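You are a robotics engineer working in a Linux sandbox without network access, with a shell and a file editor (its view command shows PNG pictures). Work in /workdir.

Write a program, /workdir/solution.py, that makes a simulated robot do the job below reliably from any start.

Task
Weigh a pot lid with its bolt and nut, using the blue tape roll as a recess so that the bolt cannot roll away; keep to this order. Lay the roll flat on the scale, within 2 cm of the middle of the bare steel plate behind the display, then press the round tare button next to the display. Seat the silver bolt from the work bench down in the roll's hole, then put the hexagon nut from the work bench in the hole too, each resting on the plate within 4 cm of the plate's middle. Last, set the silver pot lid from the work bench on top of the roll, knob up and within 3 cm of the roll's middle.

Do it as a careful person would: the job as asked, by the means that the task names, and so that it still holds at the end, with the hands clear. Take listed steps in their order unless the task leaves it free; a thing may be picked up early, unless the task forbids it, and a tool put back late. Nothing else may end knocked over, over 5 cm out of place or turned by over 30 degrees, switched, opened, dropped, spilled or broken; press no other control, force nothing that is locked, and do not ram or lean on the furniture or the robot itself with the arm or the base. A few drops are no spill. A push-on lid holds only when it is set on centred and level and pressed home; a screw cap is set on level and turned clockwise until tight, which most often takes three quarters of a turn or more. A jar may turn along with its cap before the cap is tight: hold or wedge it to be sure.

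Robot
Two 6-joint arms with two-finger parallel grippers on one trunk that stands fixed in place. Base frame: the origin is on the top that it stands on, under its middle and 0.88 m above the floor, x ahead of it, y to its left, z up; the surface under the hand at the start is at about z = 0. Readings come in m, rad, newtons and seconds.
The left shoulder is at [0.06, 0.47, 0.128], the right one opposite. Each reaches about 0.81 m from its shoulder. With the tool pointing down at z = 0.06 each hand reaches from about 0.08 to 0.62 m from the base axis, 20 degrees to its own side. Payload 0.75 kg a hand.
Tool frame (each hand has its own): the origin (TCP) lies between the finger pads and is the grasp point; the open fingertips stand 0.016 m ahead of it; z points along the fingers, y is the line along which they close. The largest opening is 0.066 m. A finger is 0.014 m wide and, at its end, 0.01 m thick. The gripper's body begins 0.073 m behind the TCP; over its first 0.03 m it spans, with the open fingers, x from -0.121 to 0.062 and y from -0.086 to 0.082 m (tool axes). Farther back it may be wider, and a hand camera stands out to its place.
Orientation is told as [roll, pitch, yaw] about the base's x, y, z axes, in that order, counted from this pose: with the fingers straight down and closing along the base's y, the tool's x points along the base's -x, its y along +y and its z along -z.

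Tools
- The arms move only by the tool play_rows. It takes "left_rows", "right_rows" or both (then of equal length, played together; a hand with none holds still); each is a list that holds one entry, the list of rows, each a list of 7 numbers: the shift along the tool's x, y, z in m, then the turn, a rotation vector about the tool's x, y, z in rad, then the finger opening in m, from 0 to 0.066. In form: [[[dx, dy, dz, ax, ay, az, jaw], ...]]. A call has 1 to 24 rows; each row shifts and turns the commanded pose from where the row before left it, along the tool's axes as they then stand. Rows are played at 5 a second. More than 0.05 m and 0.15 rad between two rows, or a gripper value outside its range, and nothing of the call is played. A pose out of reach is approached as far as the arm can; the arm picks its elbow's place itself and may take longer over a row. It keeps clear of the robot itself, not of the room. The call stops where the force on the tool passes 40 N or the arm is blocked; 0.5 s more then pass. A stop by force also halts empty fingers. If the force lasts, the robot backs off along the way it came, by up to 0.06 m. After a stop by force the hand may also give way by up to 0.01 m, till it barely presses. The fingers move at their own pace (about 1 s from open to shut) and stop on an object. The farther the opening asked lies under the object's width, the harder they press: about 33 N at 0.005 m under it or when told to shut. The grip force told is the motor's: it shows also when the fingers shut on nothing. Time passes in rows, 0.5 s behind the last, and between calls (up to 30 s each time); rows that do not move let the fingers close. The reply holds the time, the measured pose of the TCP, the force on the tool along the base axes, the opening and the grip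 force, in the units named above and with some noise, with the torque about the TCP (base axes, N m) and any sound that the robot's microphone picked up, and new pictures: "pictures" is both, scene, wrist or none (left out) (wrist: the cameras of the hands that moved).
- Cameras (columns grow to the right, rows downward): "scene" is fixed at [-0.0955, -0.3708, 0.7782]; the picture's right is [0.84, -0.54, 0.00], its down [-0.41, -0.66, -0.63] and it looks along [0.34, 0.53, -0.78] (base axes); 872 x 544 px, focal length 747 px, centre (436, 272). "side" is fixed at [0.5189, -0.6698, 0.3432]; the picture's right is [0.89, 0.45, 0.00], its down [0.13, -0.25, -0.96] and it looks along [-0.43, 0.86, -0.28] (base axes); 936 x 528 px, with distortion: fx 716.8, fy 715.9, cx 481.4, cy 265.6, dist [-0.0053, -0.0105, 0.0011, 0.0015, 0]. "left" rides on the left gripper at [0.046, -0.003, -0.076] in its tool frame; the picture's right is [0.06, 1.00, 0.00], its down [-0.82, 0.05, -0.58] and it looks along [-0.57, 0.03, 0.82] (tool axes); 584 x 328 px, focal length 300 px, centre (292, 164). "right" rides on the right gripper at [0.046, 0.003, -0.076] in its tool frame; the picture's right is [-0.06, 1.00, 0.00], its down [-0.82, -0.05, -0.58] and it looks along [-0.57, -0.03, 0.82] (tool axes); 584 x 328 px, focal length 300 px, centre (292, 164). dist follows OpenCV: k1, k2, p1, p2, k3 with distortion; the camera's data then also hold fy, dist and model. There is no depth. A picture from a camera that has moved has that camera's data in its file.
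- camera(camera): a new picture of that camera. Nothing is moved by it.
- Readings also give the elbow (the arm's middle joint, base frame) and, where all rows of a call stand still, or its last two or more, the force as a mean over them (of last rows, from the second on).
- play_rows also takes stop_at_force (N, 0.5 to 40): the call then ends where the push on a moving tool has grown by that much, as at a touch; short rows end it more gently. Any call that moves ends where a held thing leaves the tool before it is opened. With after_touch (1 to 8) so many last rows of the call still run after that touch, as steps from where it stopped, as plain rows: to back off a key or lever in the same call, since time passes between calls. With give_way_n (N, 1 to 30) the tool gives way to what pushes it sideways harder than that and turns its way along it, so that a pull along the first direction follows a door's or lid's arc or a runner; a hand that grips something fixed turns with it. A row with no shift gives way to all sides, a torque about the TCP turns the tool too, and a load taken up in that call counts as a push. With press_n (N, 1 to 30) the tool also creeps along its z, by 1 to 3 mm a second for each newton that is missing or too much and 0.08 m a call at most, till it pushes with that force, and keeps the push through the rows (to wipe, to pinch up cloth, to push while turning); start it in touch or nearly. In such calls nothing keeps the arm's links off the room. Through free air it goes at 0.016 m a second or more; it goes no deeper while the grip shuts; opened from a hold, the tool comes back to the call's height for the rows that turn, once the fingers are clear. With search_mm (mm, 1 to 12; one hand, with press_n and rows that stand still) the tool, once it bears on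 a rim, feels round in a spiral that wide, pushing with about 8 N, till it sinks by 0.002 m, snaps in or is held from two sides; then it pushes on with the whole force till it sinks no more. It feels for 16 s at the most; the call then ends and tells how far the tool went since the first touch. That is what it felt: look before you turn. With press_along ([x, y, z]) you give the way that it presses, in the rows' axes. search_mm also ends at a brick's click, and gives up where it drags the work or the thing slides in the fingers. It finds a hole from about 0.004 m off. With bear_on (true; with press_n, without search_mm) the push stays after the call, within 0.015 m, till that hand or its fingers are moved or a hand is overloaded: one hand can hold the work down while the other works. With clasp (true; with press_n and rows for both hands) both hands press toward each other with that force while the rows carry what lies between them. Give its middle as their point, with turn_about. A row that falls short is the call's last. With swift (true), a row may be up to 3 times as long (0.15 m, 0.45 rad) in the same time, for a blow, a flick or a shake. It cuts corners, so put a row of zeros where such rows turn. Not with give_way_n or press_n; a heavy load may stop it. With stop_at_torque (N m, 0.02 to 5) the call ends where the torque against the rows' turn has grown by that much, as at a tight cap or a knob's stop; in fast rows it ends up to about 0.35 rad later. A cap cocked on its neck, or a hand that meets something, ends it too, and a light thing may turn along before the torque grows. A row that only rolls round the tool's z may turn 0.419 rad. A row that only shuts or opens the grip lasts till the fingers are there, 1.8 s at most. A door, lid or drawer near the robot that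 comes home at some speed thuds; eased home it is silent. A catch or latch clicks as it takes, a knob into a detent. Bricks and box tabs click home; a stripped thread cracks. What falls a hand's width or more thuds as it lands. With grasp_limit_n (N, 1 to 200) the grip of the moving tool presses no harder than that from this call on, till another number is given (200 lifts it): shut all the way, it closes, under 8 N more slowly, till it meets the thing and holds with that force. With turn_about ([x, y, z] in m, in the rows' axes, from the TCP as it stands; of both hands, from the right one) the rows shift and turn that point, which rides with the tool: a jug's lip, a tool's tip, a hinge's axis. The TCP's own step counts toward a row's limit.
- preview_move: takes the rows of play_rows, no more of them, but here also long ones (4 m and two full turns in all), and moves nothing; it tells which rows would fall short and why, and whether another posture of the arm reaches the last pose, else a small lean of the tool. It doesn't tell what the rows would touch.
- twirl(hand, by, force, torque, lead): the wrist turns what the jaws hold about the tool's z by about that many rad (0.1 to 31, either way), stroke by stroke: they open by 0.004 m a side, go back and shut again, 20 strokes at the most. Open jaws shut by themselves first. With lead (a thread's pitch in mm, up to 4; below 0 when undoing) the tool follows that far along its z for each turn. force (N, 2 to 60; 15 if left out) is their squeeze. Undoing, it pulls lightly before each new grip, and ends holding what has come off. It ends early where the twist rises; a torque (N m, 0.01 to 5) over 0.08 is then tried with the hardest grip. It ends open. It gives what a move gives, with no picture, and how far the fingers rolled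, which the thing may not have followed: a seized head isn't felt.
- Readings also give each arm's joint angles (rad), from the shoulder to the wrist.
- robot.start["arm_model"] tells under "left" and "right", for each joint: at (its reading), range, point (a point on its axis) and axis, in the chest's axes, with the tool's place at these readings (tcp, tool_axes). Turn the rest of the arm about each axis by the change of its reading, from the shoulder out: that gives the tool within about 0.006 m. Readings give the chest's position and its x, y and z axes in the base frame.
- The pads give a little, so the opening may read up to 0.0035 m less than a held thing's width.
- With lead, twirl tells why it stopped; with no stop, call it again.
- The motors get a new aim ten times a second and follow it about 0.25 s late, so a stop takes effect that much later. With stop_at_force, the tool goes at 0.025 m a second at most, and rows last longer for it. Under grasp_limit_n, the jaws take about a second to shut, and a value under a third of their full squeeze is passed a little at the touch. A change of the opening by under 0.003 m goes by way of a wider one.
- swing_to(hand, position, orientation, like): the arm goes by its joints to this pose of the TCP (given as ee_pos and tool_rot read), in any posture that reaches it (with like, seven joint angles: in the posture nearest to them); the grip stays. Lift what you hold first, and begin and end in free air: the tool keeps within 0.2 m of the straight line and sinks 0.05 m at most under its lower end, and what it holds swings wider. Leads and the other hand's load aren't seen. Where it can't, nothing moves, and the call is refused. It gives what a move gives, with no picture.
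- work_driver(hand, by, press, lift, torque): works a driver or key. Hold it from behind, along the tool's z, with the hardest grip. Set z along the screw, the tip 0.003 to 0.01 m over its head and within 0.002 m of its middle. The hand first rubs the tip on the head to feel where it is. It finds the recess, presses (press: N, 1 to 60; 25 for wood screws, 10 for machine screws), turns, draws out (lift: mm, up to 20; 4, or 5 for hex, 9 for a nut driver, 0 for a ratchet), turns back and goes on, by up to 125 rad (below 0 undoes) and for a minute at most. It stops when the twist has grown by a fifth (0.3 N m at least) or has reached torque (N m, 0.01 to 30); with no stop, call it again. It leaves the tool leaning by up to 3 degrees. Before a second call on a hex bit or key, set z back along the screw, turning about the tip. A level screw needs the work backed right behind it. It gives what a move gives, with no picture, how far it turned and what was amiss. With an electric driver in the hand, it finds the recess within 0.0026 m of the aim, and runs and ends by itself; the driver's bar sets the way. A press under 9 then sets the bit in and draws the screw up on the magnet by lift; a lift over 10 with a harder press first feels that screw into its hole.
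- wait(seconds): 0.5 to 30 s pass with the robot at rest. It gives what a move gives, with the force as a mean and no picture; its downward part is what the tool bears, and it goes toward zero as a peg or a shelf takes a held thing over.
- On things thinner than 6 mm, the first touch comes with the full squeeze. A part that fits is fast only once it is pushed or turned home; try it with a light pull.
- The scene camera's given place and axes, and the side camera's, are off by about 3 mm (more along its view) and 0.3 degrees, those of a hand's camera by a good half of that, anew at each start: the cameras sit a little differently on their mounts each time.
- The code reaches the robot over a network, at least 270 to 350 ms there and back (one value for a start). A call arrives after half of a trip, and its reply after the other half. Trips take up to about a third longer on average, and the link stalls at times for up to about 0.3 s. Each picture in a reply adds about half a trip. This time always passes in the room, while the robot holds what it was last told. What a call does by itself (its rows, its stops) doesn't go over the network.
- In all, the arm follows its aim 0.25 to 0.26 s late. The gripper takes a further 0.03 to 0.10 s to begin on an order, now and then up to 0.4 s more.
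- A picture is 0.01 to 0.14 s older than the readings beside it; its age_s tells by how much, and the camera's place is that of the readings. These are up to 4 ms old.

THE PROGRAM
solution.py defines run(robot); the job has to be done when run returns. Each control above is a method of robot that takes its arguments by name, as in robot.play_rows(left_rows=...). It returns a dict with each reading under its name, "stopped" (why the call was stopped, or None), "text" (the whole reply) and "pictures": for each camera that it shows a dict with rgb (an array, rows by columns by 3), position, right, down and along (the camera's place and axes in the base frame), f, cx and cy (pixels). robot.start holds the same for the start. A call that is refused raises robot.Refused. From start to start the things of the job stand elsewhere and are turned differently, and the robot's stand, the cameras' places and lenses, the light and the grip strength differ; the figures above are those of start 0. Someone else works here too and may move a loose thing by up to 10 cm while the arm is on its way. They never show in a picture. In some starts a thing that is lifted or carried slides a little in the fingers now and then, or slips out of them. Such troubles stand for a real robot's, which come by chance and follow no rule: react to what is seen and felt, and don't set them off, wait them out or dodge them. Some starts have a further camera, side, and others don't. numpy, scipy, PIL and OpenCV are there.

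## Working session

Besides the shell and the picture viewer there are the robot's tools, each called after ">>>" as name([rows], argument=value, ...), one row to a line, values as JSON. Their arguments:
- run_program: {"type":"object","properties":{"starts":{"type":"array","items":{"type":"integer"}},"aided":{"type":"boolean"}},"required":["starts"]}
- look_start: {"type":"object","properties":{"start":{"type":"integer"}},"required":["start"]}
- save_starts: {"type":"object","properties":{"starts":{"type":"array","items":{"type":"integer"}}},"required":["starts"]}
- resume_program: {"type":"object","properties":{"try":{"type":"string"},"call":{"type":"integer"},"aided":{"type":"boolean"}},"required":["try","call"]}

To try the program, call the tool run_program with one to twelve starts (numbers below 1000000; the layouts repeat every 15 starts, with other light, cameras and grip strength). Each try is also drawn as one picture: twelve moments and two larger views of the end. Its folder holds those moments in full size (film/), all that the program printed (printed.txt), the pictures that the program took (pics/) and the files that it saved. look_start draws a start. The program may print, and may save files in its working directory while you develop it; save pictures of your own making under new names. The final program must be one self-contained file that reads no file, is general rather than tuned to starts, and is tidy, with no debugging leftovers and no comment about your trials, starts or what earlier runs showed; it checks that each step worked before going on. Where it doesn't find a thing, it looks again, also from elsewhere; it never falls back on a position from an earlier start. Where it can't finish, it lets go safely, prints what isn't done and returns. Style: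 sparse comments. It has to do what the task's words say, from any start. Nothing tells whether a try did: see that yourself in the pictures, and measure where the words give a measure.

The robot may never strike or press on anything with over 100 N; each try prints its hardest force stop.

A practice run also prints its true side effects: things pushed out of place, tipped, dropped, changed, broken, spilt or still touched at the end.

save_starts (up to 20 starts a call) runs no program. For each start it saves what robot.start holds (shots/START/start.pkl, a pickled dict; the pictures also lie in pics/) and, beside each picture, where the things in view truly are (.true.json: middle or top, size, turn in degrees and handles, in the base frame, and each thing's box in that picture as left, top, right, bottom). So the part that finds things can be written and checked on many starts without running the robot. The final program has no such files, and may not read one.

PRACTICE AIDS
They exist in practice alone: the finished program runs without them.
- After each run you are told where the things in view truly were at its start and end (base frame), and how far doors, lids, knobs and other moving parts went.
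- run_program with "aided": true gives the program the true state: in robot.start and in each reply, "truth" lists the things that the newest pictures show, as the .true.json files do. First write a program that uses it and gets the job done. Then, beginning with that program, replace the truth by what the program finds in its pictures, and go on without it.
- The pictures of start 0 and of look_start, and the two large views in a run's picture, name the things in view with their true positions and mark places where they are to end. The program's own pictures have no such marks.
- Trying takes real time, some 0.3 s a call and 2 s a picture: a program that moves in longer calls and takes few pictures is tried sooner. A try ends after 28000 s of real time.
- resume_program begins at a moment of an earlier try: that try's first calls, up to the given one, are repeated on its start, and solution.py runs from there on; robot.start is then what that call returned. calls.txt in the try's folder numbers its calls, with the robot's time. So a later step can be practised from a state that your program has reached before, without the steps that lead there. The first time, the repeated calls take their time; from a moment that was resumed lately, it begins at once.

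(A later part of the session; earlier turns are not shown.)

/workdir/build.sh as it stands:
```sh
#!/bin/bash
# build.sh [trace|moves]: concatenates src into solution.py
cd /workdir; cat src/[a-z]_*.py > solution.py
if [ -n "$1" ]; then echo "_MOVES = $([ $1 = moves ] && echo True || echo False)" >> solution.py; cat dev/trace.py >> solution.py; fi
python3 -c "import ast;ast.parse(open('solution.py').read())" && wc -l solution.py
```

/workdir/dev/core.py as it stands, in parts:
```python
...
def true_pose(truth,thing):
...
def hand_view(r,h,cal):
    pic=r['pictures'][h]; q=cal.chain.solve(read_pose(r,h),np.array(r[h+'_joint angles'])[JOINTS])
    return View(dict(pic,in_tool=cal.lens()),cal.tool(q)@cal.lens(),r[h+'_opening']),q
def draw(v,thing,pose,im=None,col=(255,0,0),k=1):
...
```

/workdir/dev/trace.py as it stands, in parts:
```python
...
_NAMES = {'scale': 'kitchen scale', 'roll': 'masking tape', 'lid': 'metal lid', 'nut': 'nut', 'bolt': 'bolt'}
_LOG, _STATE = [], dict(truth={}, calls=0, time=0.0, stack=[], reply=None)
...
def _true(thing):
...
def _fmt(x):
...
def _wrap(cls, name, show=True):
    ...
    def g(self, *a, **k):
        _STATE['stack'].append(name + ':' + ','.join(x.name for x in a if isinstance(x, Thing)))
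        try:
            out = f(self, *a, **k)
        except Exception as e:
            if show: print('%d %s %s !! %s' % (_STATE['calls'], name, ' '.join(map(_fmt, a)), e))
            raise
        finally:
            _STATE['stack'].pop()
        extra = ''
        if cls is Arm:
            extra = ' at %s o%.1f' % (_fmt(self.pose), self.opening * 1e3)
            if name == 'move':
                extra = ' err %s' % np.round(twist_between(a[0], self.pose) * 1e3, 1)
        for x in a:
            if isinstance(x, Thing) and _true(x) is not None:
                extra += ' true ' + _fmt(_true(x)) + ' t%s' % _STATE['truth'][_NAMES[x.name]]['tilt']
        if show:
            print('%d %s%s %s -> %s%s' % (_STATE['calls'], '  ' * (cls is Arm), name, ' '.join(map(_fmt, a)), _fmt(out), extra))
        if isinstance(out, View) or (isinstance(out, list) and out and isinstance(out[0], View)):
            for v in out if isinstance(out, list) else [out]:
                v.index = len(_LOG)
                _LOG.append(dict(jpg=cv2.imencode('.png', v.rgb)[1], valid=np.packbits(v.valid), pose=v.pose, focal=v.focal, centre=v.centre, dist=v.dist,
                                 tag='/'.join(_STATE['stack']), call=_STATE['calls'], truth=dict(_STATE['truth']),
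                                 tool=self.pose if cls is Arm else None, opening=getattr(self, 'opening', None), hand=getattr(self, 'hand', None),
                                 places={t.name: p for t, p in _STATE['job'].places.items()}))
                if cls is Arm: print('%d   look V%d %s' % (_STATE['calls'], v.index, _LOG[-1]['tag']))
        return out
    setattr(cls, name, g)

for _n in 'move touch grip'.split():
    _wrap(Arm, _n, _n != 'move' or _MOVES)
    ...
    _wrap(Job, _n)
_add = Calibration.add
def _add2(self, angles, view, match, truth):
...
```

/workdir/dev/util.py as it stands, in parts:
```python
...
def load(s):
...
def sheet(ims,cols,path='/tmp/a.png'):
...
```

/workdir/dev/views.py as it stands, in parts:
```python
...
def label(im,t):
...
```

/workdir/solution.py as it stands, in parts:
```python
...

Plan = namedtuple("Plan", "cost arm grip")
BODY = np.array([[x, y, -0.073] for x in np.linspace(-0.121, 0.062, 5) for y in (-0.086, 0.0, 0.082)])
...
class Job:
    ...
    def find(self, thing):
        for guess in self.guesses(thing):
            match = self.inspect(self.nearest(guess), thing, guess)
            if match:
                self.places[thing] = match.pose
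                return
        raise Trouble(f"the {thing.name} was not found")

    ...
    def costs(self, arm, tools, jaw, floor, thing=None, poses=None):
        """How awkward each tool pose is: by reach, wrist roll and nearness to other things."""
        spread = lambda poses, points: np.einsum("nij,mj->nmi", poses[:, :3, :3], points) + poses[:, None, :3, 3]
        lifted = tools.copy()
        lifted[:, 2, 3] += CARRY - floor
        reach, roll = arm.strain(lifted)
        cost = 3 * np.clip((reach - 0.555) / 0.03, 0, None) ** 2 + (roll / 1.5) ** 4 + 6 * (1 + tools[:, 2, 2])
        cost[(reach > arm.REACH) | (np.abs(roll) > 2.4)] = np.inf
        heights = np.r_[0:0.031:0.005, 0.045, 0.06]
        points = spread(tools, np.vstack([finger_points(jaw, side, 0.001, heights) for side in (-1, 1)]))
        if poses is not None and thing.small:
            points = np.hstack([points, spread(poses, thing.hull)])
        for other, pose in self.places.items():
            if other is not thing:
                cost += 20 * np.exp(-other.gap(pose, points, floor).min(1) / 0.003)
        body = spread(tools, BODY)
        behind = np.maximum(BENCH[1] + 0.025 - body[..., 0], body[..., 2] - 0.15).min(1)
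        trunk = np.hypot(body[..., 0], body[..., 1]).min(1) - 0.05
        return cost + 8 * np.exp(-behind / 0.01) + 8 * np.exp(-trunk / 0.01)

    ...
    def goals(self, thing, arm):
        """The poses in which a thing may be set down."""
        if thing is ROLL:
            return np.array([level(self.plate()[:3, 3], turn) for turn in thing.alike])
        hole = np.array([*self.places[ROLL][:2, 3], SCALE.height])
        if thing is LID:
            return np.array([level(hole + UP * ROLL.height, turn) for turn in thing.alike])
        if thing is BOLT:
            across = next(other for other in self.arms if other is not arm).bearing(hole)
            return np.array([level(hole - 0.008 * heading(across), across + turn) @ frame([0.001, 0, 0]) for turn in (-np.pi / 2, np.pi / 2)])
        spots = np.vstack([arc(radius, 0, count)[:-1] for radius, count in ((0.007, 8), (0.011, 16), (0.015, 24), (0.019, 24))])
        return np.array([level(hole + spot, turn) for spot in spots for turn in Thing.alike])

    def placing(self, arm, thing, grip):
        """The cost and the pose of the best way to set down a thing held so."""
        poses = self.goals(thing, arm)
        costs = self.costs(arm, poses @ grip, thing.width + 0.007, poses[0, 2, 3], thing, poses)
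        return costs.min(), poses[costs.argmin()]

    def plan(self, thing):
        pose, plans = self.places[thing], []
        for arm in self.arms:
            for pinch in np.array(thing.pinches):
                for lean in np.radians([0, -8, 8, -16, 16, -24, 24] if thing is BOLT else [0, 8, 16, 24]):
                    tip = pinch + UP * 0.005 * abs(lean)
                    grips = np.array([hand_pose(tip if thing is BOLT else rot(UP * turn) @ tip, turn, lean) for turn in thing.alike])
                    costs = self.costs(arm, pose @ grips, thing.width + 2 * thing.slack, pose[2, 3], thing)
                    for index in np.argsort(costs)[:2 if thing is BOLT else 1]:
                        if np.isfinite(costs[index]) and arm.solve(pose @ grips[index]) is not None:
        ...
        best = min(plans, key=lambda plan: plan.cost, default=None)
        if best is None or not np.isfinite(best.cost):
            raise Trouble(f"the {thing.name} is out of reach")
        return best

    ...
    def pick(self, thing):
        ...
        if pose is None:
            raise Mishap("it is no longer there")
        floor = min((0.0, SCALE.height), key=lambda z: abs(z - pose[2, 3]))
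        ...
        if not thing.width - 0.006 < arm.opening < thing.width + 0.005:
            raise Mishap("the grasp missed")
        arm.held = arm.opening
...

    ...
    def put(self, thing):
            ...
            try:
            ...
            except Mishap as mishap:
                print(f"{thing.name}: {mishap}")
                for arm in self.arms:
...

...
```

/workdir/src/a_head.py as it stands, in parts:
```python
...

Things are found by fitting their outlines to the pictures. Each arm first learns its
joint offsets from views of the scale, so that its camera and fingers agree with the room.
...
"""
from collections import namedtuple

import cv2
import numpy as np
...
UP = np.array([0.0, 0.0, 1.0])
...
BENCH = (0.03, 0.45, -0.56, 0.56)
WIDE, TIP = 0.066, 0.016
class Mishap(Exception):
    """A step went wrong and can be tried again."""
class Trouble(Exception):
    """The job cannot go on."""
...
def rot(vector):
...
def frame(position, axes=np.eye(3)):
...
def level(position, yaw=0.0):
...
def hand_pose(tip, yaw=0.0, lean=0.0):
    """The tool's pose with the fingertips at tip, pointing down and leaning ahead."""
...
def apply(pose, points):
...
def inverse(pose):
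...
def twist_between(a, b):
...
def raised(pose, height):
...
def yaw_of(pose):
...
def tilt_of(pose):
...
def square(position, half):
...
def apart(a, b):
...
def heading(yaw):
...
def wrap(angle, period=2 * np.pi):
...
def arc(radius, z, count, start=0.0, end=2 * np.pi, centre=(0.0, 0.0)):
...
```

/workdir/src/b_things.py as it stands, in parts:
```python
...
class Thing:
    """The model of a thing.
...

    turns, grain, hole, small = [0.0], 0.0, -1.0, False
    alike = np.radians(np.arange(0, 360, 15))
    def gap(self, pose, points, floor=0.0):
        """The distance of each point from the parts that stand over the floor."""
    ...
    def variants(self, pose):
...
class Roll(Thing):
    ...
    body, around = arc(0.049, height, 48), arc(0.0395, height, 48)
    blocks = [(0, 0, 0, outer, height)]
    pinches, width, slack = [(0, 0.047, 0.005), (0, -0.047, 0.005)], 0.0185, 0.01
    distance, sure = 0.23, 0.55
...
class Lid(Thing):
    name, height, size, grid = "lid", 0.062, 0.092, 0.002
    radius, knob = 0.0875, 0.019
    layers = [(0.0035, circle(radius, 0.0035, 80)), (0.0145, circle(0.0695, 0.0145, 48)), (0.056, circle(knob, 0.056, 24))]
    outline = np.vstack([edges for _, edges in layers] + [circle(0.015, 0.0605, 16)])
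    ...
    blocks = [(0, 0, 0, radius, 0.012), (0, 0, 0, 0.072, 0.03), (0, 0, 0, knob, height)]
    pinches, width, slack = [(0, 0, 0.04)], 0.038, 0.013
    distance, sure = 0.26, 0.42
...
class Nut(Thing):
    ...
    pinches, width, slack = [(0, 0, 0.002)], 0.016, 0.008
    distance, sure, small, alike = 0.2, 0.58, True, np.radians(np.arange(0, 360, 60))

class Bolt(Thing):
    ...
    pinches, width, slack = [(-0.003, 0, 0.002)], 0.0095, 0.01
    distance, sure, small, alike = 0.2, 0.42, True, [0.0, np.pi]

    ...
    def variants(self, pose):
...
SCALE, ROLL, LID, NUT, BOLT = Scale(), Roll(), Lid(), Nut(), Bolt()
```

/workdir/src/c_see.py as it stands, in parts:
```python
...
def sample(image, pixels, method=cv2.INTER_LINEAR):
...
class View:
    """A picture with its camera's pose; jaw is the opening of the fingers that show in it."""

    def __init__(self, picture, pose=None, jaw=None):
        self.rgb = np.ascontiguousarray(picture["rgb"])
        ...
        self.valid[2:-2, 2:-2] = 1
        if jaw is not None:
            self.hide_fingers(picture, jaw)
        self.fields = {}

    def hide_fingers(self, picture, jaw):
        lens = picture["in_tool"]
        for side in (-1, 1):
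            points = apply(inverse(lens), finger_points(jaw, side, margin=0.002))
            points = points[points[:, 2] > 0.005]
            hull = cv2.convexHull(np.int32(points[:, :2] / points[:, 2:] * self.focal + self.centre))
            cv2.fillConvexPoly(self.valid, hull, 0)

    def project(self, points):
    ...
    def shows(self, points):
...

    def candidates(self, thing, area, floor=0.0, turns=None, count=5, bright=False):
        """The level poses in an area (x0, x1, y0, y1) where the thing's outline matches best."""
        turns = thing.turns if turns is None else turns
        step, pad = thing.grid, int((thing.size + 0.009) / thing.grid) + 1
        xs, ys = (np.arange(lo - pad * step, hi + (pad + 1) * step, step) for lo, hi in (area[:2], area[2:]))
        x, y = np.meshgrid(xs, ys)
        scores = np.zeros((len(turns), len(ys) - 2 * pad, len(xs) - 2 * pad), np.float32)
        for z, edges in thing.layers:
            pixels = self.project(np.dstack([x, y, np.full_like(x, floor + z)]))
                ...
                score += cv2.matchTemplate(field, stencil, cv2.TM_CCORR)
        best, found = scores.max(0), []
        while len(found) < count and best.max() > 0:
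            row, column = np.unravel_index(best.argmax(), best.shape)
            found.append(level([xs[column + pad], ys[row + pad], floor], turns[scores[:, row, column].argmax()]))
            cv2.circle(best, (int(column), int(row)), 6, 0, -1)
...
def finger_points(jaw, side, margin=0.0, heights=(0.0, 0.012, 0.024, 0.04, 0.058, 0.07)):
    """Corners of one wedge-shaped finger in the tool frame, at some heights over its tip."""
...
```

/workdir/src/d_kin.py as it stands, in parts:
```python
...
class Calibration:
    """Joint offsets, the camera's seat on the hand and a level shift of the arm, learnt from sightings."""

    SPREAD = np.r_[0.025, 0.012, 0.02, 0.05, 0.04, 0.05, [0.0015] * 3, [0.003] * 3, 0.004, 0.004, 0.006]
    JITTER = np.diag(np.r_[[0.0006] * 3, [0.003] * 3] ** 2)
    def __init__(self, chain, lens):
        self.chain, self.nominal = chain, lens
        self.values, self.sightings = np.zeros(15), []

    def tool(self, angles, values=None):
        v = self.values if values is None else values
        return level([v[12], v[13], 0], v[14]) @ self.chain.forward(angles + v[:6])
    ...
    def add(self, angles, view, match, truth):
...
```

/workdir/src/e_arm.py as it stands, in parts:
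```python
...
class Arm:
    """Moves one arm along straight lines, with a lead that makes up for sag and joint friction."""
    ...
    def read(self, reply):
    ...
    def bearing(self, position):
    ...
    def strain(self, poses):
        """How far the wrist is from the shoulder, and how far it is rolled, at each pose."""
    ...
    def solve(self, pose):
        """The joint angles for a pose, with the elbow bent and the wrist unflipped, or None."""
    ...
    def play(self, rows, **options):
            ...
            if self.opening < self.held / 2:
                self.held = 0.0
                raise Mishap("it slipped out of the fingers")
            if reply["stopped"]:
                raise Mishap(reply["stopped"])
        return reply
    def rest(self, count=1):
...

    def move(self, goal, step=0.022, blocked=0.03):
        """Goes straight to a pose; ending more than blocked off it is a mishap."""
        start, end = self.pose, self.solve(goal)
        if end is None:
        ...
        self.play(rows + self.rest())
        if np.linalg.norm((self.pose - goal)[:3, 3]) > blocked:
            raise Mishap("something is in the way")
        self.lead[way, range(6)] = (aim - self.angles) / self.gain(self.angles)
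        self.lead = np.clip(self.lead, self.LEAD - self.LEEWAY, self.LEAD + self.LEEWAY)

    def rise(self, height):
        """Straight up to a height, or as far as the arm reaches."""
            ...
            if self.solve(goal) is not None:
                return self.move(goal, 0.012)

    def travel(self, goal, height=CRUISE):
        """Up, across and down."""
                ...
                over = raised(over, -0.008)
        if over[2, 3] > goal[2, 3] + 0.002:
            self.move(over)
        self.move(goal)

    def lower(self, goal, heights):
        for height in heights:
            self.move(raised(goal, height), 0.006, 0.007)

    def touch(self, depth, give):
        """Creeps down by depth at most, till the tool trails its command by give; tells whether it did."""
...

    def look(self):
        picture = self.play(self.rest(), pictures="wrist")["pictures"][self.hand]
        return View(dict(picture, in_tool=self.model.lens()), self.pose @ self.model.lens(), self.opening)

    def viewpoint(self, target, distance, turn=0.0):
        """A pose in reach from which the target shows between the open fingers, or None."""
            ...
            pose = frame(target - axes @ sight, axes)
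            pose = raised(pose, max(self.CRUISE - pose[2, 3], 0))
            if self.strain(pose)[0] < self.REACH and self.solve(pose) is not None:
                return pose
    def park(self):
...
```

View /tmp/a.png

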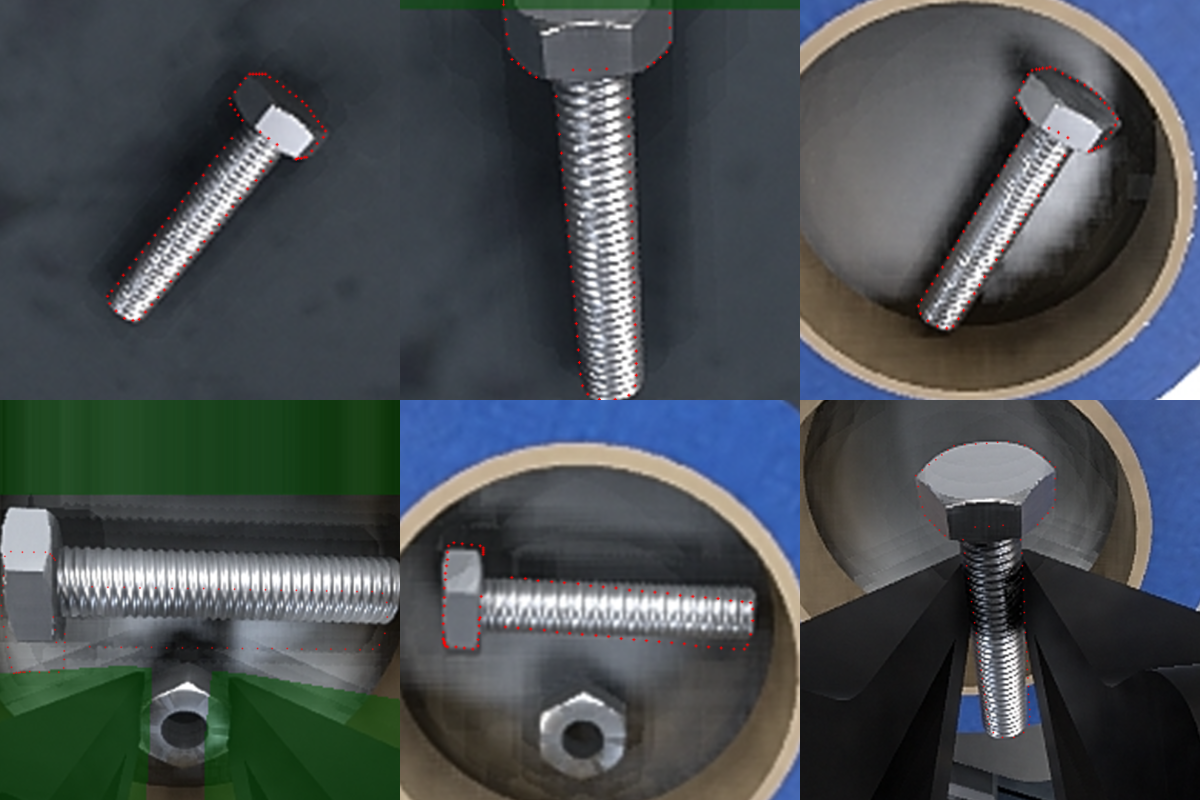

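```bash
cd /workdir && python3 - <<'E'
p='src/c_see.py'; s=open(p).read()
s=s.replace('''    def candidates(self, thing, area, floor=0.0, turns=None, count=5, bright=False):
        """The level poses in an area (x0, x1, y0, y1) where the thing's outline matches best."""
        turns = thing.turns if turns is None else turns
        step, pad = thing.grid, int((thing.size + 0.009) / thing.grid) + 1
        xs, ys = (np.arange(lo - pad * step, hi + (pad + 1) * step, step) for lo, hi in (area[:2], area[2:]))
        x, y = np.meshgrid(xs, ys)
        scores = np.zeros((len(turns), len(ys) - 2 * pad, len(xs) - 2 * pad), np.float32)
''','''    def candidates(self, thing, area, floor=0.0, count=4, turns=None, allowed=None):
        """The level poses in an area (x0, x1, y0, y1) where the thing's outline matches best."""
        turns, bright = thing.turns if turns is None else turns, thing.small and floor != SCALE.height
        step, pad = thing.grid, int((thing.size + 0.009) / thing.grid) + 1
        xs, ys = (np.arange(lo - pad * step, hi + (pad + 1) * step, step) for lo, hi in (area[:2], area[2:]))
        x, y = np.meshgrid(xs, ys)
        places = np.dstack([x, y, np.full_like(x, floor)])[pad:-pad, pad:-pad]
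        possible = allowed(places) if allowed else True
        if not np.any(possible):
            return []
        scores = np.zeros((len(turns), *places.shape[:2]), np.float32)
''')
s=s.replace("best, found = scores.max(0), []","best, found = scores.max(0) * possible, []")
s=s.replace("level([xs[column + pad], ys[row + pad], floor], turns","level(places[row, column], turns")
s=s.replace('''    def hide_fingers(self, picture, jaw):
        lens = picture["in_tool"]
        for side in (-1, 1):
            points = apply(inverse(lens), finger_points(jaw, side, margin=0.002))
            points = points[points[:, 2] > 0.005]
            hull = cv2.convexHull(np.int32(points[:, :2] / points[:, 2:] * self.focal + self.centre))
            cv2.fillConvexPoly(self.valid, hull, 0)
''','''    def without(self, *bodies):
        """The same view, blind where these convex bodies stand."""
        view = copy(self)
        view.valid, view.fields = self.valid.copy(), {}
        for points in bodies:
            ahead = points[(points - self.pose[:3, 3]) @ self.pose[:3, 2] > 0.005]
            cv2.fillConvexPoly(view.valid, cv2.convexHull(np.int32(self.project(ahead))), 0)
        return view
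''')
s=s.replace('''    """A picture with its camera's pose; jaw is the opening of the fingers that show in it."""

    def __init__(self, picture, pose=None, jaw=None):''','''    """A picture with its camera's pose."""

    def __init__(self, picture, pose=None):''')
s=s.replace('''        if jaw is not None:
            self.hide_fingers(picture, jaw)
''','')
open(p,'w').write(s)

p='src/a_head.py'; s=open(p).read()
s=s.replace("from collections import namedtuple\n","from collections import namedtuple\nfrom copy import copy\n")
open(p,'w').write(s)

p='src/d_kin.py'; s=open(p).read()
s=s.replace("[0.003] * 3, 0.004, 0.004, 0.006]","[0.003] * 3, 0.006, 0.006, 0.01]")
open(p,'w').write(s)

p='src/e_arm.py'; s=open(p).read()
s=s.replace('''    def look(self):
        picture = self.play(self.rest(), pictures="wrist")["pictures"][self.hand]
        return View(dict(picture, in_tool=self.model.lens()), self.pose @ self.model.lens(), self.opening)
''','''    def look(self, gap=0.0):
        """The hand camera's view, blind to the fingers; gap widens the strip that is kept between them."""
        picture = self.play(self.rest(), pictures="wrist")["pictures"][self.hand]
        fingers = [apply(self.pose, finger_points(self.opening + gap, side, 0.002)) for side in (-1, 1)]
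        return View(picture, self.pose @ self.model.lens()).without(*fingers)
''')
s=s.replace('''    def move(self, goal, step=0.022, blocked=0.03):
        """Goes straight to a pose; ending more than blocked off it is a mishap."""
''','''    def move(self, goal, step=0.025, tolerance=0.02):
        """Goes straight to a pose; tells whether it got there."""
''')
s=s.replace('''        if np.linalg.norm((self.pose - goal)[:3, 3]) > blocked:
            raise Mishap("something is in the way")
''','''        if self.pose[2, 3] - goal[2, 3] > tolerance or apart(self.pose, goal) > 0.025:
            return False
''')
s=s.replace('''self.LEAD + self.LEEWAY)
''','''self.LEAD + self.LEEWAY)
        return True
''')
s=s.replace('''                return self.move(goal, 0.012)
''','''                self.move(goal, 0.015)
                break
''')
s=s.replace('''        if over[2, 3] > goal[2, 3] + 0.002:
            self.move(over)
        self.move(goal)

    def lower(self, goal, heights):
        for height in heights:
            self.move(raised(goal, height), 0.006, 0.007)
''','''        if not all(self.move(pose) for pose in ([over, goal] if over[2, 3] > goal[2, 3] + 0.002 else [goal])):
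            raise Mishap("something is in the way")

    def lower(self, goal, heights):
        """Sinks by stages, each making up for the error of the last; tells whether the way was free."""
        heights = [height for height in heights if goal[2, 3] + height < self.pose[2, 3] - 0.005] or heights[-1:]
        return all(self.move(raised(goal, height), 0.007, 0.005 if stage else 0.008) for stage, height in enumerate(heights))
''')
s=s.replace("        self.held = 0.0\n        if abs(jaw - self.jaw) > 0.001:\n            self.jaw = float(np.clip(jaw, 0, WIDE))\n            self.play(self.rest(3))",
"        self.held, jaw = 0.0, min(jaw, WIDE)\n        if abs(jaw - self.jaw) > 0.003:\n            self.jaw = jaw\n            self.play(self.rest(2))")
s=s.replace('''            pose = raised(pose, max(self.CRUISE - pose[2, 3], 0))
''','''            pose = raised(pose, max(self.CRUISE - pose[2, 3], 0))
''')
open(p,'w').write(s)

p='src/b_things.py'; s=open(p).read()
s=s.replace("pinches, width, slack = [(0, 0.047, 0.005), (0, -0.047, 0.005)], 0.0185, 0.01","pinches, width, slack = [(0, 0.047, 0.005), (0, -0.047, 0.005)], 0.0175, 0.01")
s=s.replace("    blocks = [(0, 0, 0, outer, height)]\n","    blocks, hull = [(0, 0, 0, outer, height)], np.vstack([arc(outer, z, 16) for z in (0, height)])\n")
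s=s.replace("    radius, knob = 0.0875, 0.019\n","    radius, knob, hollow = 0.0875, 0.019, 0.016\n")
s=s.replace("pinches, width, slack = [(0, 0, 0.04)], 0.038, 0.013","pinches, width, slack = [(0, 0, 0.04)], 0.038, 0.014")
s=s.replace("    distance, sure, small, alike = 0.2, 0.58, True, np.radians(np.arange(0, 360, 60))","    distance, sure, small, alike, elbow = 0.2, 0.58, True, np.radians(np.arange(0, 360, 60)), 0.003")
s=s.replace("    distance, sure, small, alike = 0.2, 0.42, True, [0.0, np.pi]","    distance, sure, small, alike, elbow = 0.2, 0.42, True, [0.0, np.pi], -0.002")
s=s.replace("turns, grain, hole, small = [0.0], 0.0, -1.0, False","turns, grain, hole, small, elbow = [0.0], 0.0, -1.0, False, -0.04")
s=s.replace("elbow","berth")
open(p,'w').write(s)
E
cat > src/f_job.py <<'E'


# ---------------------------------------------------------------- the bench

def merit(match):
    return match.score * (0.3 + 0.7 * match.likeness) * min(1, match.seen / 0.5)


class Bench:
    """Where the things are, and how to find them."""

    def __init__(self, robot, arms):
        self.robot, self.arms = robot, arms
        self.places, self.seated = {}, []

    def use(self, arm):
        for other in self.arms:
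            if other is not arm:
                other.park()
        return arm

    def nearest(self, position):
        return min(self.arms, key=lambda arm: np.linalg.norm(arm.shoulder - position) - 0.15 * (not arm.parked))

    def note(self, thing, pose):
        if thing is ROLL:
            for inner in self.seated:
                self.places[inner] = frame((pose - self.places[ROLL])[:3, 3] * [1, 1, 0]) @ self.places[inner]
        self.places[thing] = pose

    def floors(self, thing):
        if thing is SCALE or SCALE not in self.places:
            return [0.0]
        return [0.0, SCALE.height] + ([self.places[ROLL][2, 3] + ROLL.height] if thing.small and ROLL in self.places else [])

    def bears(self, thing, points, floor):
        """Tells at which points the thing can lie on a floor."""
        others = [(other, pose) for other, pose in self.places.items()
                  if other is not thing and (not other.small or other in self.seated)]
        free, borne = (np.min([np.ones(points.shape[:-1])] + [other.gap(pose, points - UP, z) for other, pose in others], axis=0)
                       for z in (floor, floor - 0.008))
        return (free > thing.berth) & ((borne < thing.size / 2) | (floor == 0)) | (thing is SCALE)

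    def fit(self, view, thing, pose, reach):
        """Fits a thing that lies level or, if it is large, tilted."""
        turn = 0.15 if len(thing.turns) > 1 else 0.001
        match = view.fit(thing, pose, [0.004, 0.004, 0.002, 0.006, 0.006, turn], reach)
        if thing in (ROLL, LID) and match.likeness > 0.5:
            tilted = view.fit(thing, match.pose, [0.01, 0.01, 0.01, 0.15, 0.15, turn], 8)
            match = tilted if tilted.score > match.score + 0.08 else match
        if thing.small and pose[2, 3] > 0.01 and apply(inverse(self.places[SCALE]), pose[:3, 3])[0] > -0.06:
            # Steel on steel stands out by its outline alone.
            match = match._replace(likeness=max(match.likeness, 0.75))
        return match

    def search(self, view, thing, area, floors, count=4):
        poses = [pose for floor in floors
                 for pose in view.candidates(thing, area, floor, count, allowed=lambda points: self.bears(thing, points, floor))]
        found = [self.fit(view, thing, variant, 3 if thing.small else 4) for pose in poses for variant in thing.variants(pose)]
        return sorted(found, key=merit, reverse=True)

    def follow(self, view, thing):
        """Looks whether a thing is where it was, and notes its exact pose."""
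        match = max((self.fit(view, thing, pose, 6) for pose in thing.variants(self.places[thing])), key=merit)
        if merit(match) > thing.sure:
            self.note(thing, match.pose)
        return merit(match) > thing.sure

    def spot(self, view, thing, guess):
        """Searches a hand camera's view about a guess."""
        found = self.search(view, thing, square(guess, 0.12), self.floors(thing))
        if found and merit(found[0]) > thing.sure:
            self.note(thing, found[0].pose)
        return bool(found) and merit(found[0]) > thing.sure

    def overview(self):
        self.use(None)
        names = [name for name in ("scene", "side") if name in self.robot.start["pictures"]]
        return [View(self.robot.camera(camera=name)["pictures"][name]) for name in names]

    def survey(self, thing, views):
        """The likeliest places of a thing by the fixed cameras."""
        found = sorted((match for view in views for match in self.search(view, thing, BENCH, [0.0], 8)), key=merit, reverse=True)
        distinct = [m for k, m in enumerate(found) if all(apart(m.pose, better.pose) > 0.05 for better in found[:k])]
        return [level([*m.pose[:2, 3], 0.0], yaw_of(m.pose)) for m in distinct[:3] if merit(m) > 0.6 * thing.sure]

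    def guesses(self, thing, hint):
        """Where to look and how to turn the hand: the last place, the fixed cameras' picks, then all over the bench."""
        if hint is not None:
            yield from ((hint, turn) for turn in (0.0, 0.8, -0.8))
        yield from ((pose[:3, 3], 0.0) for pose in self.survey(thing, self.overview()))
        for y in (-0.16, -0.32, 0.0, 0.16, 0.32):
            yield from ((np.array([x, y, 0.0]), 0.0) for x in (0.2, 0.35))

    def view_of(self, position, distance, turn=0.0):
        arm = self.nearest(position)
        pose = arm.viewpoint(position, distance, turn)
        if pose is None:
            return None
        self.use(arm).travel(pose)
        arm.grip(WIDE)
        return arm.look()

    def find(self, thing):
        hint = self.places[thing][:3, 3] if thing in self.places else None
        for guess, turn in self.guesses(thing, hint):
            view = self.view_of(guess, thing.distance, turn)
            if view is None:
                continue
            for other in (SCALE, ROLL, LID):
                if other is not thing and other in self.places:
                    self.follow(view, other)
            if self.spot(view, thing, guess):
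                return
        raise Trouble(f"the {thing.name} was not found")

    def calibrate(self, arm, scale):
        """Sights the scale from several sides; tells whether it was there each time."""
        self.use(arm).model.reset()
        side, missed = -np.sign(arm.shoulder[1]), 0
        for distance, turn in [(0.33, -0.8), (0.3, 0.0), (0.27, 0.8), (0.23, -0.3), (0.3, 0.4), (0.27, -0.6)]:
            pose = arm.viewpoint(scale[:3, 3], distance, turn * side)
            if pose is not None:
                arm.travel(pose, min(pose[2, 3], 0.17))
                view = arm.look()
                if arm.model.sightings:
                    match = view.fit(SCALE, scale, [0.004] * 3 + [0.02] * 3, 7)
                else:
                    turns = yaw_of(scale) + np.radians(np.arange(-10, 11, 2.5))
                    poses = view.candidates(SCALE, square(scale[:3, 3], 0.05), turns=turns) + [scale]
                    match = max((view.fit(SCALE, guess, [0.03, 0.03, 0.015, 0.08, 0.08, 0.1], 8) for guess in poses), key=merit)
                if merit(match) > SCALE.sure:
                    arm.model.add(arm.angles, view, match, scale)
                if len(arm.model.sightings) == 4:
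                    return True
        return False

    def learn(self):
        """Finds the things roughly and calibrates both arms on the scale."""
        views = self.overview()
        for thing in (SCALE, ROLL, LID, BOLT, NUT):
            self.places.update((thing, pose) for pose in self.survey(thing, views)[:1])
        for _ in range(3):
            if SCALE in self.places and all(self.calibrate(arm, self.places[SCALE]) for arm in self.arms[::-1]):
                return
            self.find(SCALE)
        raise Trouble("the scale could not be sighted")

    def reads_zero(self, view):
        """Whether the display's writing is as short as "0 g"; None if it cannot be seen."""
        y, x = np.meshgrid(np.linspace(0.028, -0.028, 113), np.linspace(-0.075, -0.095, 41))
        points = apply(self.places[SCALE], np.dstack([x, y, np.full_like(x, SCALE.height)]))
        if not view.shows(points.reshape(-1, 3)).all():
            return None
        grey = sample(view.rgb, view.project(points))[..., 1].astype(float)
        dark, light = np.percentile(grey, [2, 75])
        inked = np.flatnonzero((grey < (dark + light) / 2)[:, 4:-4].sum(0) > 2)
        return np.ptp(inked) * 0.0005 < 0.03 if len(inked) and dark < 0.8 * light else None


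# ---------------------------------------------------------------- the job

Plan = namedtuple("Plan", "cost arm grip")
BODY = np.array([[x, y, -0.073] for x in np.linspace(-0.121, 0.062, 5) for y in (-0.086, 0.0, 0.082)])
CARRY = 0.065


class Job:
    def __init__(self, robot):
        self.arms = [Arm(robot, hand) for hand in ("right", "left")]
        self.bench = Bench(robot, self.arms)
        self.places = self.bench.places

    def costs(self, arm, thing, tools, jaw, floor, poses=None):
        """How awkward each tool pose is: by reach, wrist roll, lean and nearness to other things."""
        spread = lambda poses, points: np.einsum("nij,mj->nmi", poses[:, :3, :3], points) + poses[:, None, :3, 3]
        lifted = tools.copy()
        lifted[:, 2, 3] += CARRY - floor
        reach, roll = arm.strain(lifted)
        cost = 3 * np.clip((reach - 0.555) / 0.03, 0, None) ** 2 + (roll / 1.5) ** 4 + 6 * (1 + tools[:, 2, 2])
        cost[(reach > arm.REACH) | (np.abs(roll) > 2.4)] = np.inf
        heights = np.r_[0:0.031:0.005, 0.045, 0.06]
        points = spread(tools, np.vstack([finger_points(jaw, side, 0.001, heights) for side in (-1, 1)]))
        cost += 1e4 * np.maximum(-0.001 - points[..., 2].min(1), 0)
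        if poses is not None and thing.small:
            points = np.hstack([points, spread(poses, thing.hull)])
        for other, pose in self.places.items():
            if other is not thing:
                cost += 20 * np.exp(-other.gap(pose, points, floor).min(1) / 0.003)
        body = spread(tools, BODY)
        behind = np.maximum(BENCH[1] + 0.025 - body[..., 0], body[..., 2] - 0.15).min(1)
        trunk = np.hypot(body[..., 0], body[..., 1]).min(1) - 0.05
        return cost + 8 * np.exp(-behind / 0.01) + 8 * np.exp(-trunk / 0.01)

    def plate(self):
        return self.places[SCALE] @ frame(SCALE.plate)

    def goals(self, thing, arm):
        """The poses in which a thing may be set down."""
        if thing is ROLL:
            return np.array([level([*self.plate()[:2, 3], SCALE.height], turn) for turn in thing.alike])
        hole = np.array([*self.places[ROLL][:2, 3], SCALE.height])
        if thing is LID:
            return np.array([level(hole + UP * (ROLL.height - LID.hollow), turn) for turn in thing.alike])
        if thing is BOLT:
            # Across the other arm's way and a little towards it, to leave room for the nut.
            way = next(other for other in self.arms if other is not arm).bearing(hole)
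            return np.array([level(hole - 0.008 * heading(way), way + turn) @ frame([0.001, 0, 0]) for turn in (-np.pi / 2, np.pi / 2)])
        spots = np.vstack([arc(radius, 0, count)[:-1] for radius, count in ((0.007, 8), (0.011, 16), (0.015, 24), (0.019, 24))])
        return np.array([level(hole + spot, turn) for spot in spots for turn in Thing.alike])

    def placing(self, arm, thing, grip):
        """The cost and the pose of the best way to set down a thing held so."""
        poses = self.goals(thing, arm)
        costs = self.costs(arm, thing, poses @ grip, thing.width + 0.007, poses[0, 2, 3], poses)
        return costs.min(), poses[costs.argmin()]

    def plan(self, thing):
        """The best arm and grip, the tool's pose in the thing's frame, for both taking and placing."""
        pose, plans = self.places[thing], []
        for arm in self.arms:
            for pinch in np.array(thing.pinches):
                for lean in np.radians([0, 8, 16, 24] + [-8] * (thing is BOLT)):
                    tip = pinch + UP * 0.005 * abs(lean)
                    grips = np.array([hand_pose(tip if thing is BOLT else rot(UP * turn) @ tip, turn, lean) for turn in thing.alike])
                    costs = self.costs(arm, thing, pose @ grips, thing.width + 2 * thing.slack, pose[2, 3])
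                    for index in np.argsort(costs)[:2 if thing is BOLT else 1]:
                        if np.isfinite(costs[index]) and arm.solve(pose @ grips[index]) is not None:
                            plans.append(Plan(costs[index] + self.placing(arm, thing, grips[index])[0], arm, grips[index]))
        best = min(plans, key=lambda plan: plan.cost, default=None)
        if best is None or not np.isfinite(best.cost):
            raise Trouble(f"the {thing.name} is out of reach")
        return best

    def settle(self, thing):
        """Puts a thing's noted pose level on its floor, unless it is clearly tilted or raised."""
        pose = self.places[thing]
        floor = min(self.bench.floors(thing), key=lambda z: abs(z - pose[2, 3]))
        if tilt_of(pose) < 0.06 and abs(floor - pose[2, 3]) < 0.005:
            self.places[thing] = level([*pose[:2, 3], floor], yaw_of(pose))
        return self.places[thing]

    def pick(self, thing):
        planned = self.settle(thing)
        _, arm, grip = self.plan(thing)
        self.bench.use(arm).travel(raised(planned @ grip, 0.05))
        arm.grip(WIDE)
        if not self.bench.follow(arm.look(), thing):
            raise Mishap("it is no longer there")
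        pose = self.settle(thing)
        if abs(wrap(yaw_of(pose) - yaw_of(planned))) > 2:
            grip = thing.variants(np.eye(4))[1] @ grip
        arm.grip(thing.width + 2 * thing.slack)
        if not arm.lower(pose @ grip, [0.03, 0.015, 0.006, 0.0]) and arm.pose[2, 3] > (pose @ grip)[2, 3] + thing.height / 2:
            raise Mishap("the fingers met something")
        arm.grip(0.0)
        if not thing.width - 0.006 < arm.opening < thing.width + 0.005:
            raise Mishap("the grasp missed")
        arm.held = arm.opening
        off = (inverse(pose) @ arm.pose - grip)[:3, 3]
        return arm, frame(off - (off @ grip[:3, 1]) * grip[:3, 1]) @ grip

    def in_hand(self, view, arm, thing, grip):
        """The grip as it is now: the thing may have slid or swung between the fingers."""
        shifts = [frame([x, 0, 0], rot([0, pitch, 0])) for x in (0, -0.005, 0.005) for pitch in (0, -0.25, 0.25)]
        poses = [arm.pose @ shift @ inverse(grip) for shift in (shifts if thing is BOLT else shifts[:1])]
        match = max((view.fit(thing, pose, [0.003] * 3 + [0.1] * 3, 6) for pose in poses), key=lambda match: match.score)
        return inverse(match.pose) @ arm.pose if match.score > thing.sure else grip

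    def set_down(self, arm, thing, tool):
        """Lowers a held thing till it is borne; tells whether that was at about the right height."""
        borne = not arm.lower(tool, [0.034, 0.022, 0.013, 0.005]) or arm.touch(0.014, 0.0025)
        return borne and arm.pose[2, 3] - tool[2, 3] < (0.005 if thing.small else 0.018)

    def release(self, arm, thing):
        arm.grip(arm.opening + (0.009 if thing.small else 0.02))
        arm.rise(max(arm.CRUISE, arm.pose[2, 3] + 0.05))

    def place(self, arm, thing, grip):
        source, height = self.places[thing], max(CARRY, self.places[thing][2, 3] + 0.025) + grip[2, 3]
        for _ in range(3):
            arm.rise(height)
            goal = self.placing(arm, thing, grip)[1]
            arm.travel(raised(goal @ grip, CARRY - goal[2, 3]), height)
            view = arm.look(0.006)
            self.in_hand(view, arm, thing, grip)
            if thing.small:
                self.bench.follow(view, ROLL)
                goal = self.placing(arm, thing, grip)[1]
            if self.set_down(arm, thing, goal @ grip):
                self.places[thing] = goal
                self.in_hand(arm.look(0.006), arm, thing, grip)
                return self.release(arm, thing)
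        arm.travel(raised(source @ grip, 0.04), height)
        self.set_down(arm, thing, source @ grip)
        self.release(arm, thing)

    def in_place(self, thing):
        pose, plate = self.places[thing], self.plate()
        over = pose[2, 3] - SCALE.height
        if thing is ROLL:
            return apart(pose, plate) < 0.013 and abs(over) < 0.005 and tilt_of(pose) < 0.08
        if thing is LID:
            return apart(pose, self.places[ROLL]) < 0.02 and 0.002 < over < 0.02 and tilt_of(pose) < 0.12
        inside = np.linalg.norm((apply(pose, thing.hull) - self.places[ROLL][:3, 3])[:, :2], axis=1).max() < ROLL.hole + 0.004
        return inside and apart(pose, plate) < 0.036 and abs(over) < 0.006

    def back_off(self):
        for arm in self.arms:
            if not arm.parked:
                arm.grip(max(arm.opening + 0.009, arm.jaw))
                arm.rise(arm.CRUISE)

    def put(self, thing):
        for attempt in range(9):
            arm = None
            try:
                self.bench.find(thing)
                if self.in_place(thing):
                    self.bench.seated += [thing] * thing.small
                    return
                if attempt < 8:
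                    arm, grip = self.pick(thing)
                    self.place(arm, thing, grip)
            except Mishap as mishap:
                print(f"{thing.name}: {mishap}")
                if arm:
                    self.places[thing] = level([*(arm.pose @ inverse(grip))[:2, 3], 0.0])
                self.back_off()
        raise Trouble(f"the {thing.name} could not be put in its place")

    def tare(self):
        for attempt in range(5):
            try:
                button = apply(self.settle(SCALE), SCALE.button)
                arm = self.bench.use(self.bench.nearest(button))
                tools = np.array([hand_pose(button, turn) for turn in Thing.alike])
                tool = tools[self.costs(arm, None, tools, 0.0, SCALE.height).argmin()]
                arm.travel(raised(tool, 0.06))
                arm.grip(0.0)
                if arm.lower(tool, [0.028, 0.013, 0.004]):
                    arm.touch(0.012, 0.004 + 0.001 * attempt)
                arm.rise(arm.CRUISE)
                for turn in (0.0, 0.7, -0.7):
                    view = self.bench.view_of(apply(self.places[SCALE], SCALE.display[:4].mean(0)), 0.21, turn)
                    zero = self.bench.reads_zero(view) if view and self.bench.follow(view, SCALE) else None
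                    if zero is not None:
                        break
                if zero:
                    return
                self.bench.find(SCALE)
            except Mishap as mishap:
                print(f"tare: {mishap}")
                self.back_off()
        raise Trouble("the scale does not read zero")


def run(robot):
    job = Job(robot)
    steps = [("finding the things", job.bench.learn), ("roll on the scale", lambda: job.put(ROLL)), ("tare", job.tare),
             ("bolt in the roll", lambda: job.put(BOLT)), ("nut in the roll", lambda: job.put(NUT)),
             ("lid on the roll", lambda: job.put(LID))]
    try:
        while steps:
            steps[0][1]()
            steps.pop(0)
        print("Done.")
    except (Trouble, Mishap, robot.Refused) as trouble:
        print(f"Stopped: {trouble}. Not done: {', '.join(name for name, _ in steps)}.")
        job.back_off()
    job.bench.use(None)
E
python3 - <<'E'
p='/workdir/src/d_kin.py'; s=open(p).read()
s=s.replace('''        self.chain, self.nominal = chain, lens
        self.values''','''        self.chain, self.nominal = chain, lens
        self.reset()

    def reset(self):
        self.values''')
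open(p,'w').write(s)
p='/workdir/dev/trace.py'; s=open(p).read()
a=s.index("for _n in 'move touch grip'"); b=s.index("_add = Calibration.add")
s=s[:a]+'''for _n in 'move touch lower'.split():
    _wrap(Arm, _n, _n != 'move' or _MOVES)
_wrap(Arm, 'look', False)
for _n in 'overview calibrate find learn'.split():
    _wrap(Bench, _n, False)
for _n in 'survey search follow reads_zero'.split():
    _wrap(Bench, _n)
_wrap(Job, 'put', False)
for _n in 'plan pick tare in_place in_hand set_down place'.split():
    _wrap(Job, _n)
'''+s[b:]
s=s.replace("""            if name == 'move':
                extra = ' err %s' % np.round(twist_between(a[0], self.pose) * 1e3, 1)""","""            if name in ('move', 'lower'):
                extra = ' err %s' % np.round(twist_between(a[0], self.pose)[:3] * 1e3, 1)
        if name == 'follow':
            if not out and _STATE['stack'][-1].startswith('find'): return out
            extra = ' ' + _fmt(self.places[a[1]]) + ' ' + _fmt(_STATE['fit'])
        if name == 'search': a = a[:2]; out_show = out[:1] + [m for m in out if apart(m.pose, out[0].pose) > 0.015][:1]
        if name == 'in_hand' and _true(a[2]) is not None:
            t = _STATE['truth'][_NAMES[a[2].name]]
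            extra = ' mid in tool %s o%.1f' % (np.round(apply(inverse(a[1].pose), t['centre']) * 1e3, 1), a[1].opening * 1e3)""")
s=s.replace("' '.join(map(_fmt, a)), _fmt(out), extra))","' '.join(map(_fmt, a)), _fmt(out_show if name == 'search' else out), extra))")
s=s.replace("_add = Calibration.add","""_fit = Bench.fit
def _fit2(self, *a):
    _STATE['fit'] = _fit(self, *a)
    return _STATE['fit']
Bench.fit = _fit2
_add = Calibration.add""")
s=s.replace("                if cls is Arm: print('%d   look V%d %s' % (_STATE['calls'], v.index, _LOG[-1]['tag']))\n","")
open(p,'w').write(s)
E
./build.sh trace; cd dev; cat > t7.py <<'E'
from views import *
V=views('005_start0')
class R: pass
d,T=load(0); r=R(); r.start=d; j=Job(r); b=j.bench
def f(m): return '%s s%.2f v%.2f l%.2f'%((m.pose[:3,3]*1e3).round(),m.score,m.seen,m.likeness)
for k,th in ((12,ROLL),(21,ROLL),(26,BOLT),(31,BOLT),(34,NUT),(39,NUT),(40,LID),(45,LID)):
    v=V[k]; b.places.clear(); b.places.update(v.d['places']); b.seated=[BOLT] if k>31 else []; t=time.time()
    ms=b.search(v,th,square(true_pose(v.d['truth'].values(),th)[:3,3],.12),b.floors(th)); print(k,th.name,f(ms[0]),'|',[f(m) for m in ms if apart(m.pose,ms[0].pose)>.015][:2],'%.1fs'%(time.time()-t))
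for k in (2,7,21,22,23,31,39,45):
    b.places.update(V[k].d['places']); print(k,b.follow(V[k],SCALE),b.reads_zero(V[k]))
t=time.time(); b.places.clear()
for th in (SCALE,ROLL,LID,BOLT,NUT):
    p=b.survey(th,V[:2]); b.places[th]=p[0]; print(th.name,[(x[:2,3]*1e3).round() for x in p],time.time()-t)
E
python3 t7.py
```

```text
1175 solution.pyTraceback (most recent call last):
  File "/workdir/dev/t7.py", line 1, in <module>
    from views import *
  File "/workdir/dev/views.py", line 1, in <module>
    from core import *
  File "/workdir/dev/core.py", line 2, in <module>
    for _f in sorted(_g.glob('/workdir/src/[a-z]_*.py')): exec(compile(open(_f).read(),_f,'exec'))
                                                          ~~~~^^^^^^^^^^^^^^^^^^^^^^^^^^^^^^^^^^^^
  File "/workdir/src/b_things.py", line 64, in <module>
    class Roll(Thing):
    ...<15 lines>...
            return ramp(np.percentile(blue, 60) - np.percentile(core, 40), 0.1, 0.5)
  File "/workdir/src/b_things.py", line 70, in Roll
    blocks, hull = [(0, 0, 0, outer, height)], np.vstack([arc(outer, z, 16) for z in (0, height)])
                                                              ^^^^^
NameError: name 'outer' is not defined. Did you mean: 'iter'?
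```

```bash
cd /workdir && sed -i 's/    blocks, hull = \[(0, 0, 0, outer, height)\], .*/    blocks = [(0, 0, 0, outer, height)]/' src/b_things.py && ./build.sh trace && cd dev && python3 t7.py
```

```text
1175 solution.pyTraceback (most recent call last):
  File "/workdir/dev/t7.py", line 8, in <module>
    ms=b.search(v,th,square(true_pose(v.d['truth'].values(),th)[:3,3],.12),b.floors(th)); print(k,th.name,f(ms[0]),'|',[f(m) for m in ms if apart(m.pose,ms[0].pose)>.015][:2],'%.1fs'%(time.time()-t))
  File "/workdir/src/f_job.py", line 58, in search
    for pose in view.candidates(thing, area, floor, count, allowed=lambda points: self.bears(thing, points, floor))]
                ~~~~~~~~~~~~~~~^^^^^^^^^^^^^^^^^^^^^^^^^^^^^^^^^^^^^^^^^^^^^^^^^^^^^^^^^^^^^^^^^^^^^^^^^^^^^^^^^^^^
  File "/workdir/src/c_see.py", line 73, in candidates
    possible = allowed(places) if allowed else True
               ~~~~~~~^^^^^^^^
  File "/workdir/src/f_job.py", line 58, in <lambda>
    for pose in view.candidates(thing, area, floor, count, allowed=lambda points: self.bears(thing, points, floor))]
                                                                                  ~~~~~~~~~~^^^^^^^^^^^^^^^^^^^^^^
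  File "/workdir/src/f_job.py", line 39, in bears
    if other is not thing and (not other.small or other in self.seated)]
                                   ^^^^^^^^^^^
AttributeError: 'str' object has no attribute 'small'
```

```bash
cd /workdir/dev && cat >> views.py <<'E'
def places(v): return {t:v.d['places'][t.name] for t in (SCALE,ROLL,LID,BOLT,NUT) if t.name in v.d['places']}
E
sed -i "s/v.d\['places'\]/places(v)/; s/V\[k\].d\['places'\]/places(V[k])/" t7.py; python3 t7.py
```

```text
12 roll [ 341. -164.    0.] s0.98 v0.99 l1.00 | ['[ 338. -179.    1.] s0.31 v0.94 l0.79', '[357. -57.  18.] s0.31 v0.63 l0.34'] 0.1s
21 roll [324.  18.  18.] s0.96 v0.96 l1.00 | ['[324.   3.  18.] s0.33 v1.00 l1.00', '[310.   5.  20.] s0.31 v0.92 l0.03'] 0.1s
26 bolt [ 232. -145.    0.] s0.44 v1.00 l1.00 | ['[321. -26.  44.] s0.43 v1.00 l0.75', '[315. -26.  44.] s0.35 v1.00 l0.75'] 1.1s
31 bolt [322.  27.  18.] s0.72 v1.00 l0.75 | ['[313.  69.  42.] s0.51 v0.76 l0.75', '[314.  69.  43.] s0.47 v0.80 l0.75'] 1.1s
34 nut [239. 222.   1.] s0.91 v1.00 l1.00 | ['[344. 198.  43.] s0.31 v0.98 l0.75', '[334. 213.  43.] s0.25 v0.62 l0.75'] 0.7s
39 nut [333.   6.  19.] s0.90 v1.00 l0.75 | ['[329.  53.  43.] s0.34 v1.00 l0.75', '[303. -37.  43.] s0.32 v0.82 l0.75'] 0.7s
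40 lid [352. 219.   2.] s0.83 v0.82 l1.00 | ['[370. 216.  -2.] s0.35 v0.90 l1.00', '[370. 203.  -0.] s0.24 v0.89 l1.00'] 0.1s
45 lid [326.  19.  28.] s0.70 v0.88 l1.00 | ['[341.   5.  17.] s0.28 v0.96 l1.00', '[329.  -1.  18.] s0.28 v0.95 l1.00'] 0.1s
2 False None
7 False False
21 True None
22 True False
23 True True
31 True None
39 True None
45 True None
scale [array([307.,  17.]), array([ 367., -154.])] 1.550149917602539
roll [array([ 343., -161.])] 1.8141722679138184
lid [array([355., 220.]), array([267., 514.]), array([ 326., -149.])] 2.2439937591552734
bolt [array([ 231., -146.]), array([428., 450.])] 8.86509108543396
nut [array([241., 223.])] 11.995899200439453
```

```bash
cd /workdir/dev && python3 - <<'E'
s=open('core.py').read()
s=s.replace("    return View(dict(pic,in_tool=cal.lens()),cal.tool(q)@cal.lens(),r[h+'_opening']),q","    return View(pic,cal.tool(q)@cal.lens()).without(*[apply(cal.tool(q),finger_points(r[h+'_opening'],s,.002)) for s in(-1,1)]),q")
open('core.py','w').write(s)
E
cat > t8.py <<'E'
from views import *
from t2 import V
W=views('005_start0')
data=[(s,v,p) for s,v,p in V['bolt']]+[(0,W[k],true_pose(W[k].d['truth'].values(),BOLT)) for k in (26,27,31,39)]
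ims=[]
for s,v,p in data:
    m=max((v.fit(BOLT,p@level([a,b,0],c),[.004,.004,.002,.006,.006,.15],3) for a in(-.003,0,.003) for b in (-.002,.002) for c in (-.05,.05)),key=lambda m:m.score)
    X,Y=np.meshgrid(np.arange(-.04,.04,.00025),np.arange(.014,-.014,-.00025))
    im=sample(v.rgb,v.project(apply(m.pose,np.dstack([X,Y,X*0+.008]))),cv2.INTER_CUBIC)
    ims.append(label(im,'%d s%.2f l%.1f d%.0f'%(s,m.score,m.likeness,1e3*np.linalg.norm((v.pose-p)[:3,3]))))
sheet(ims,4)
E
python3 t8.py
```

```text
(no output)
```

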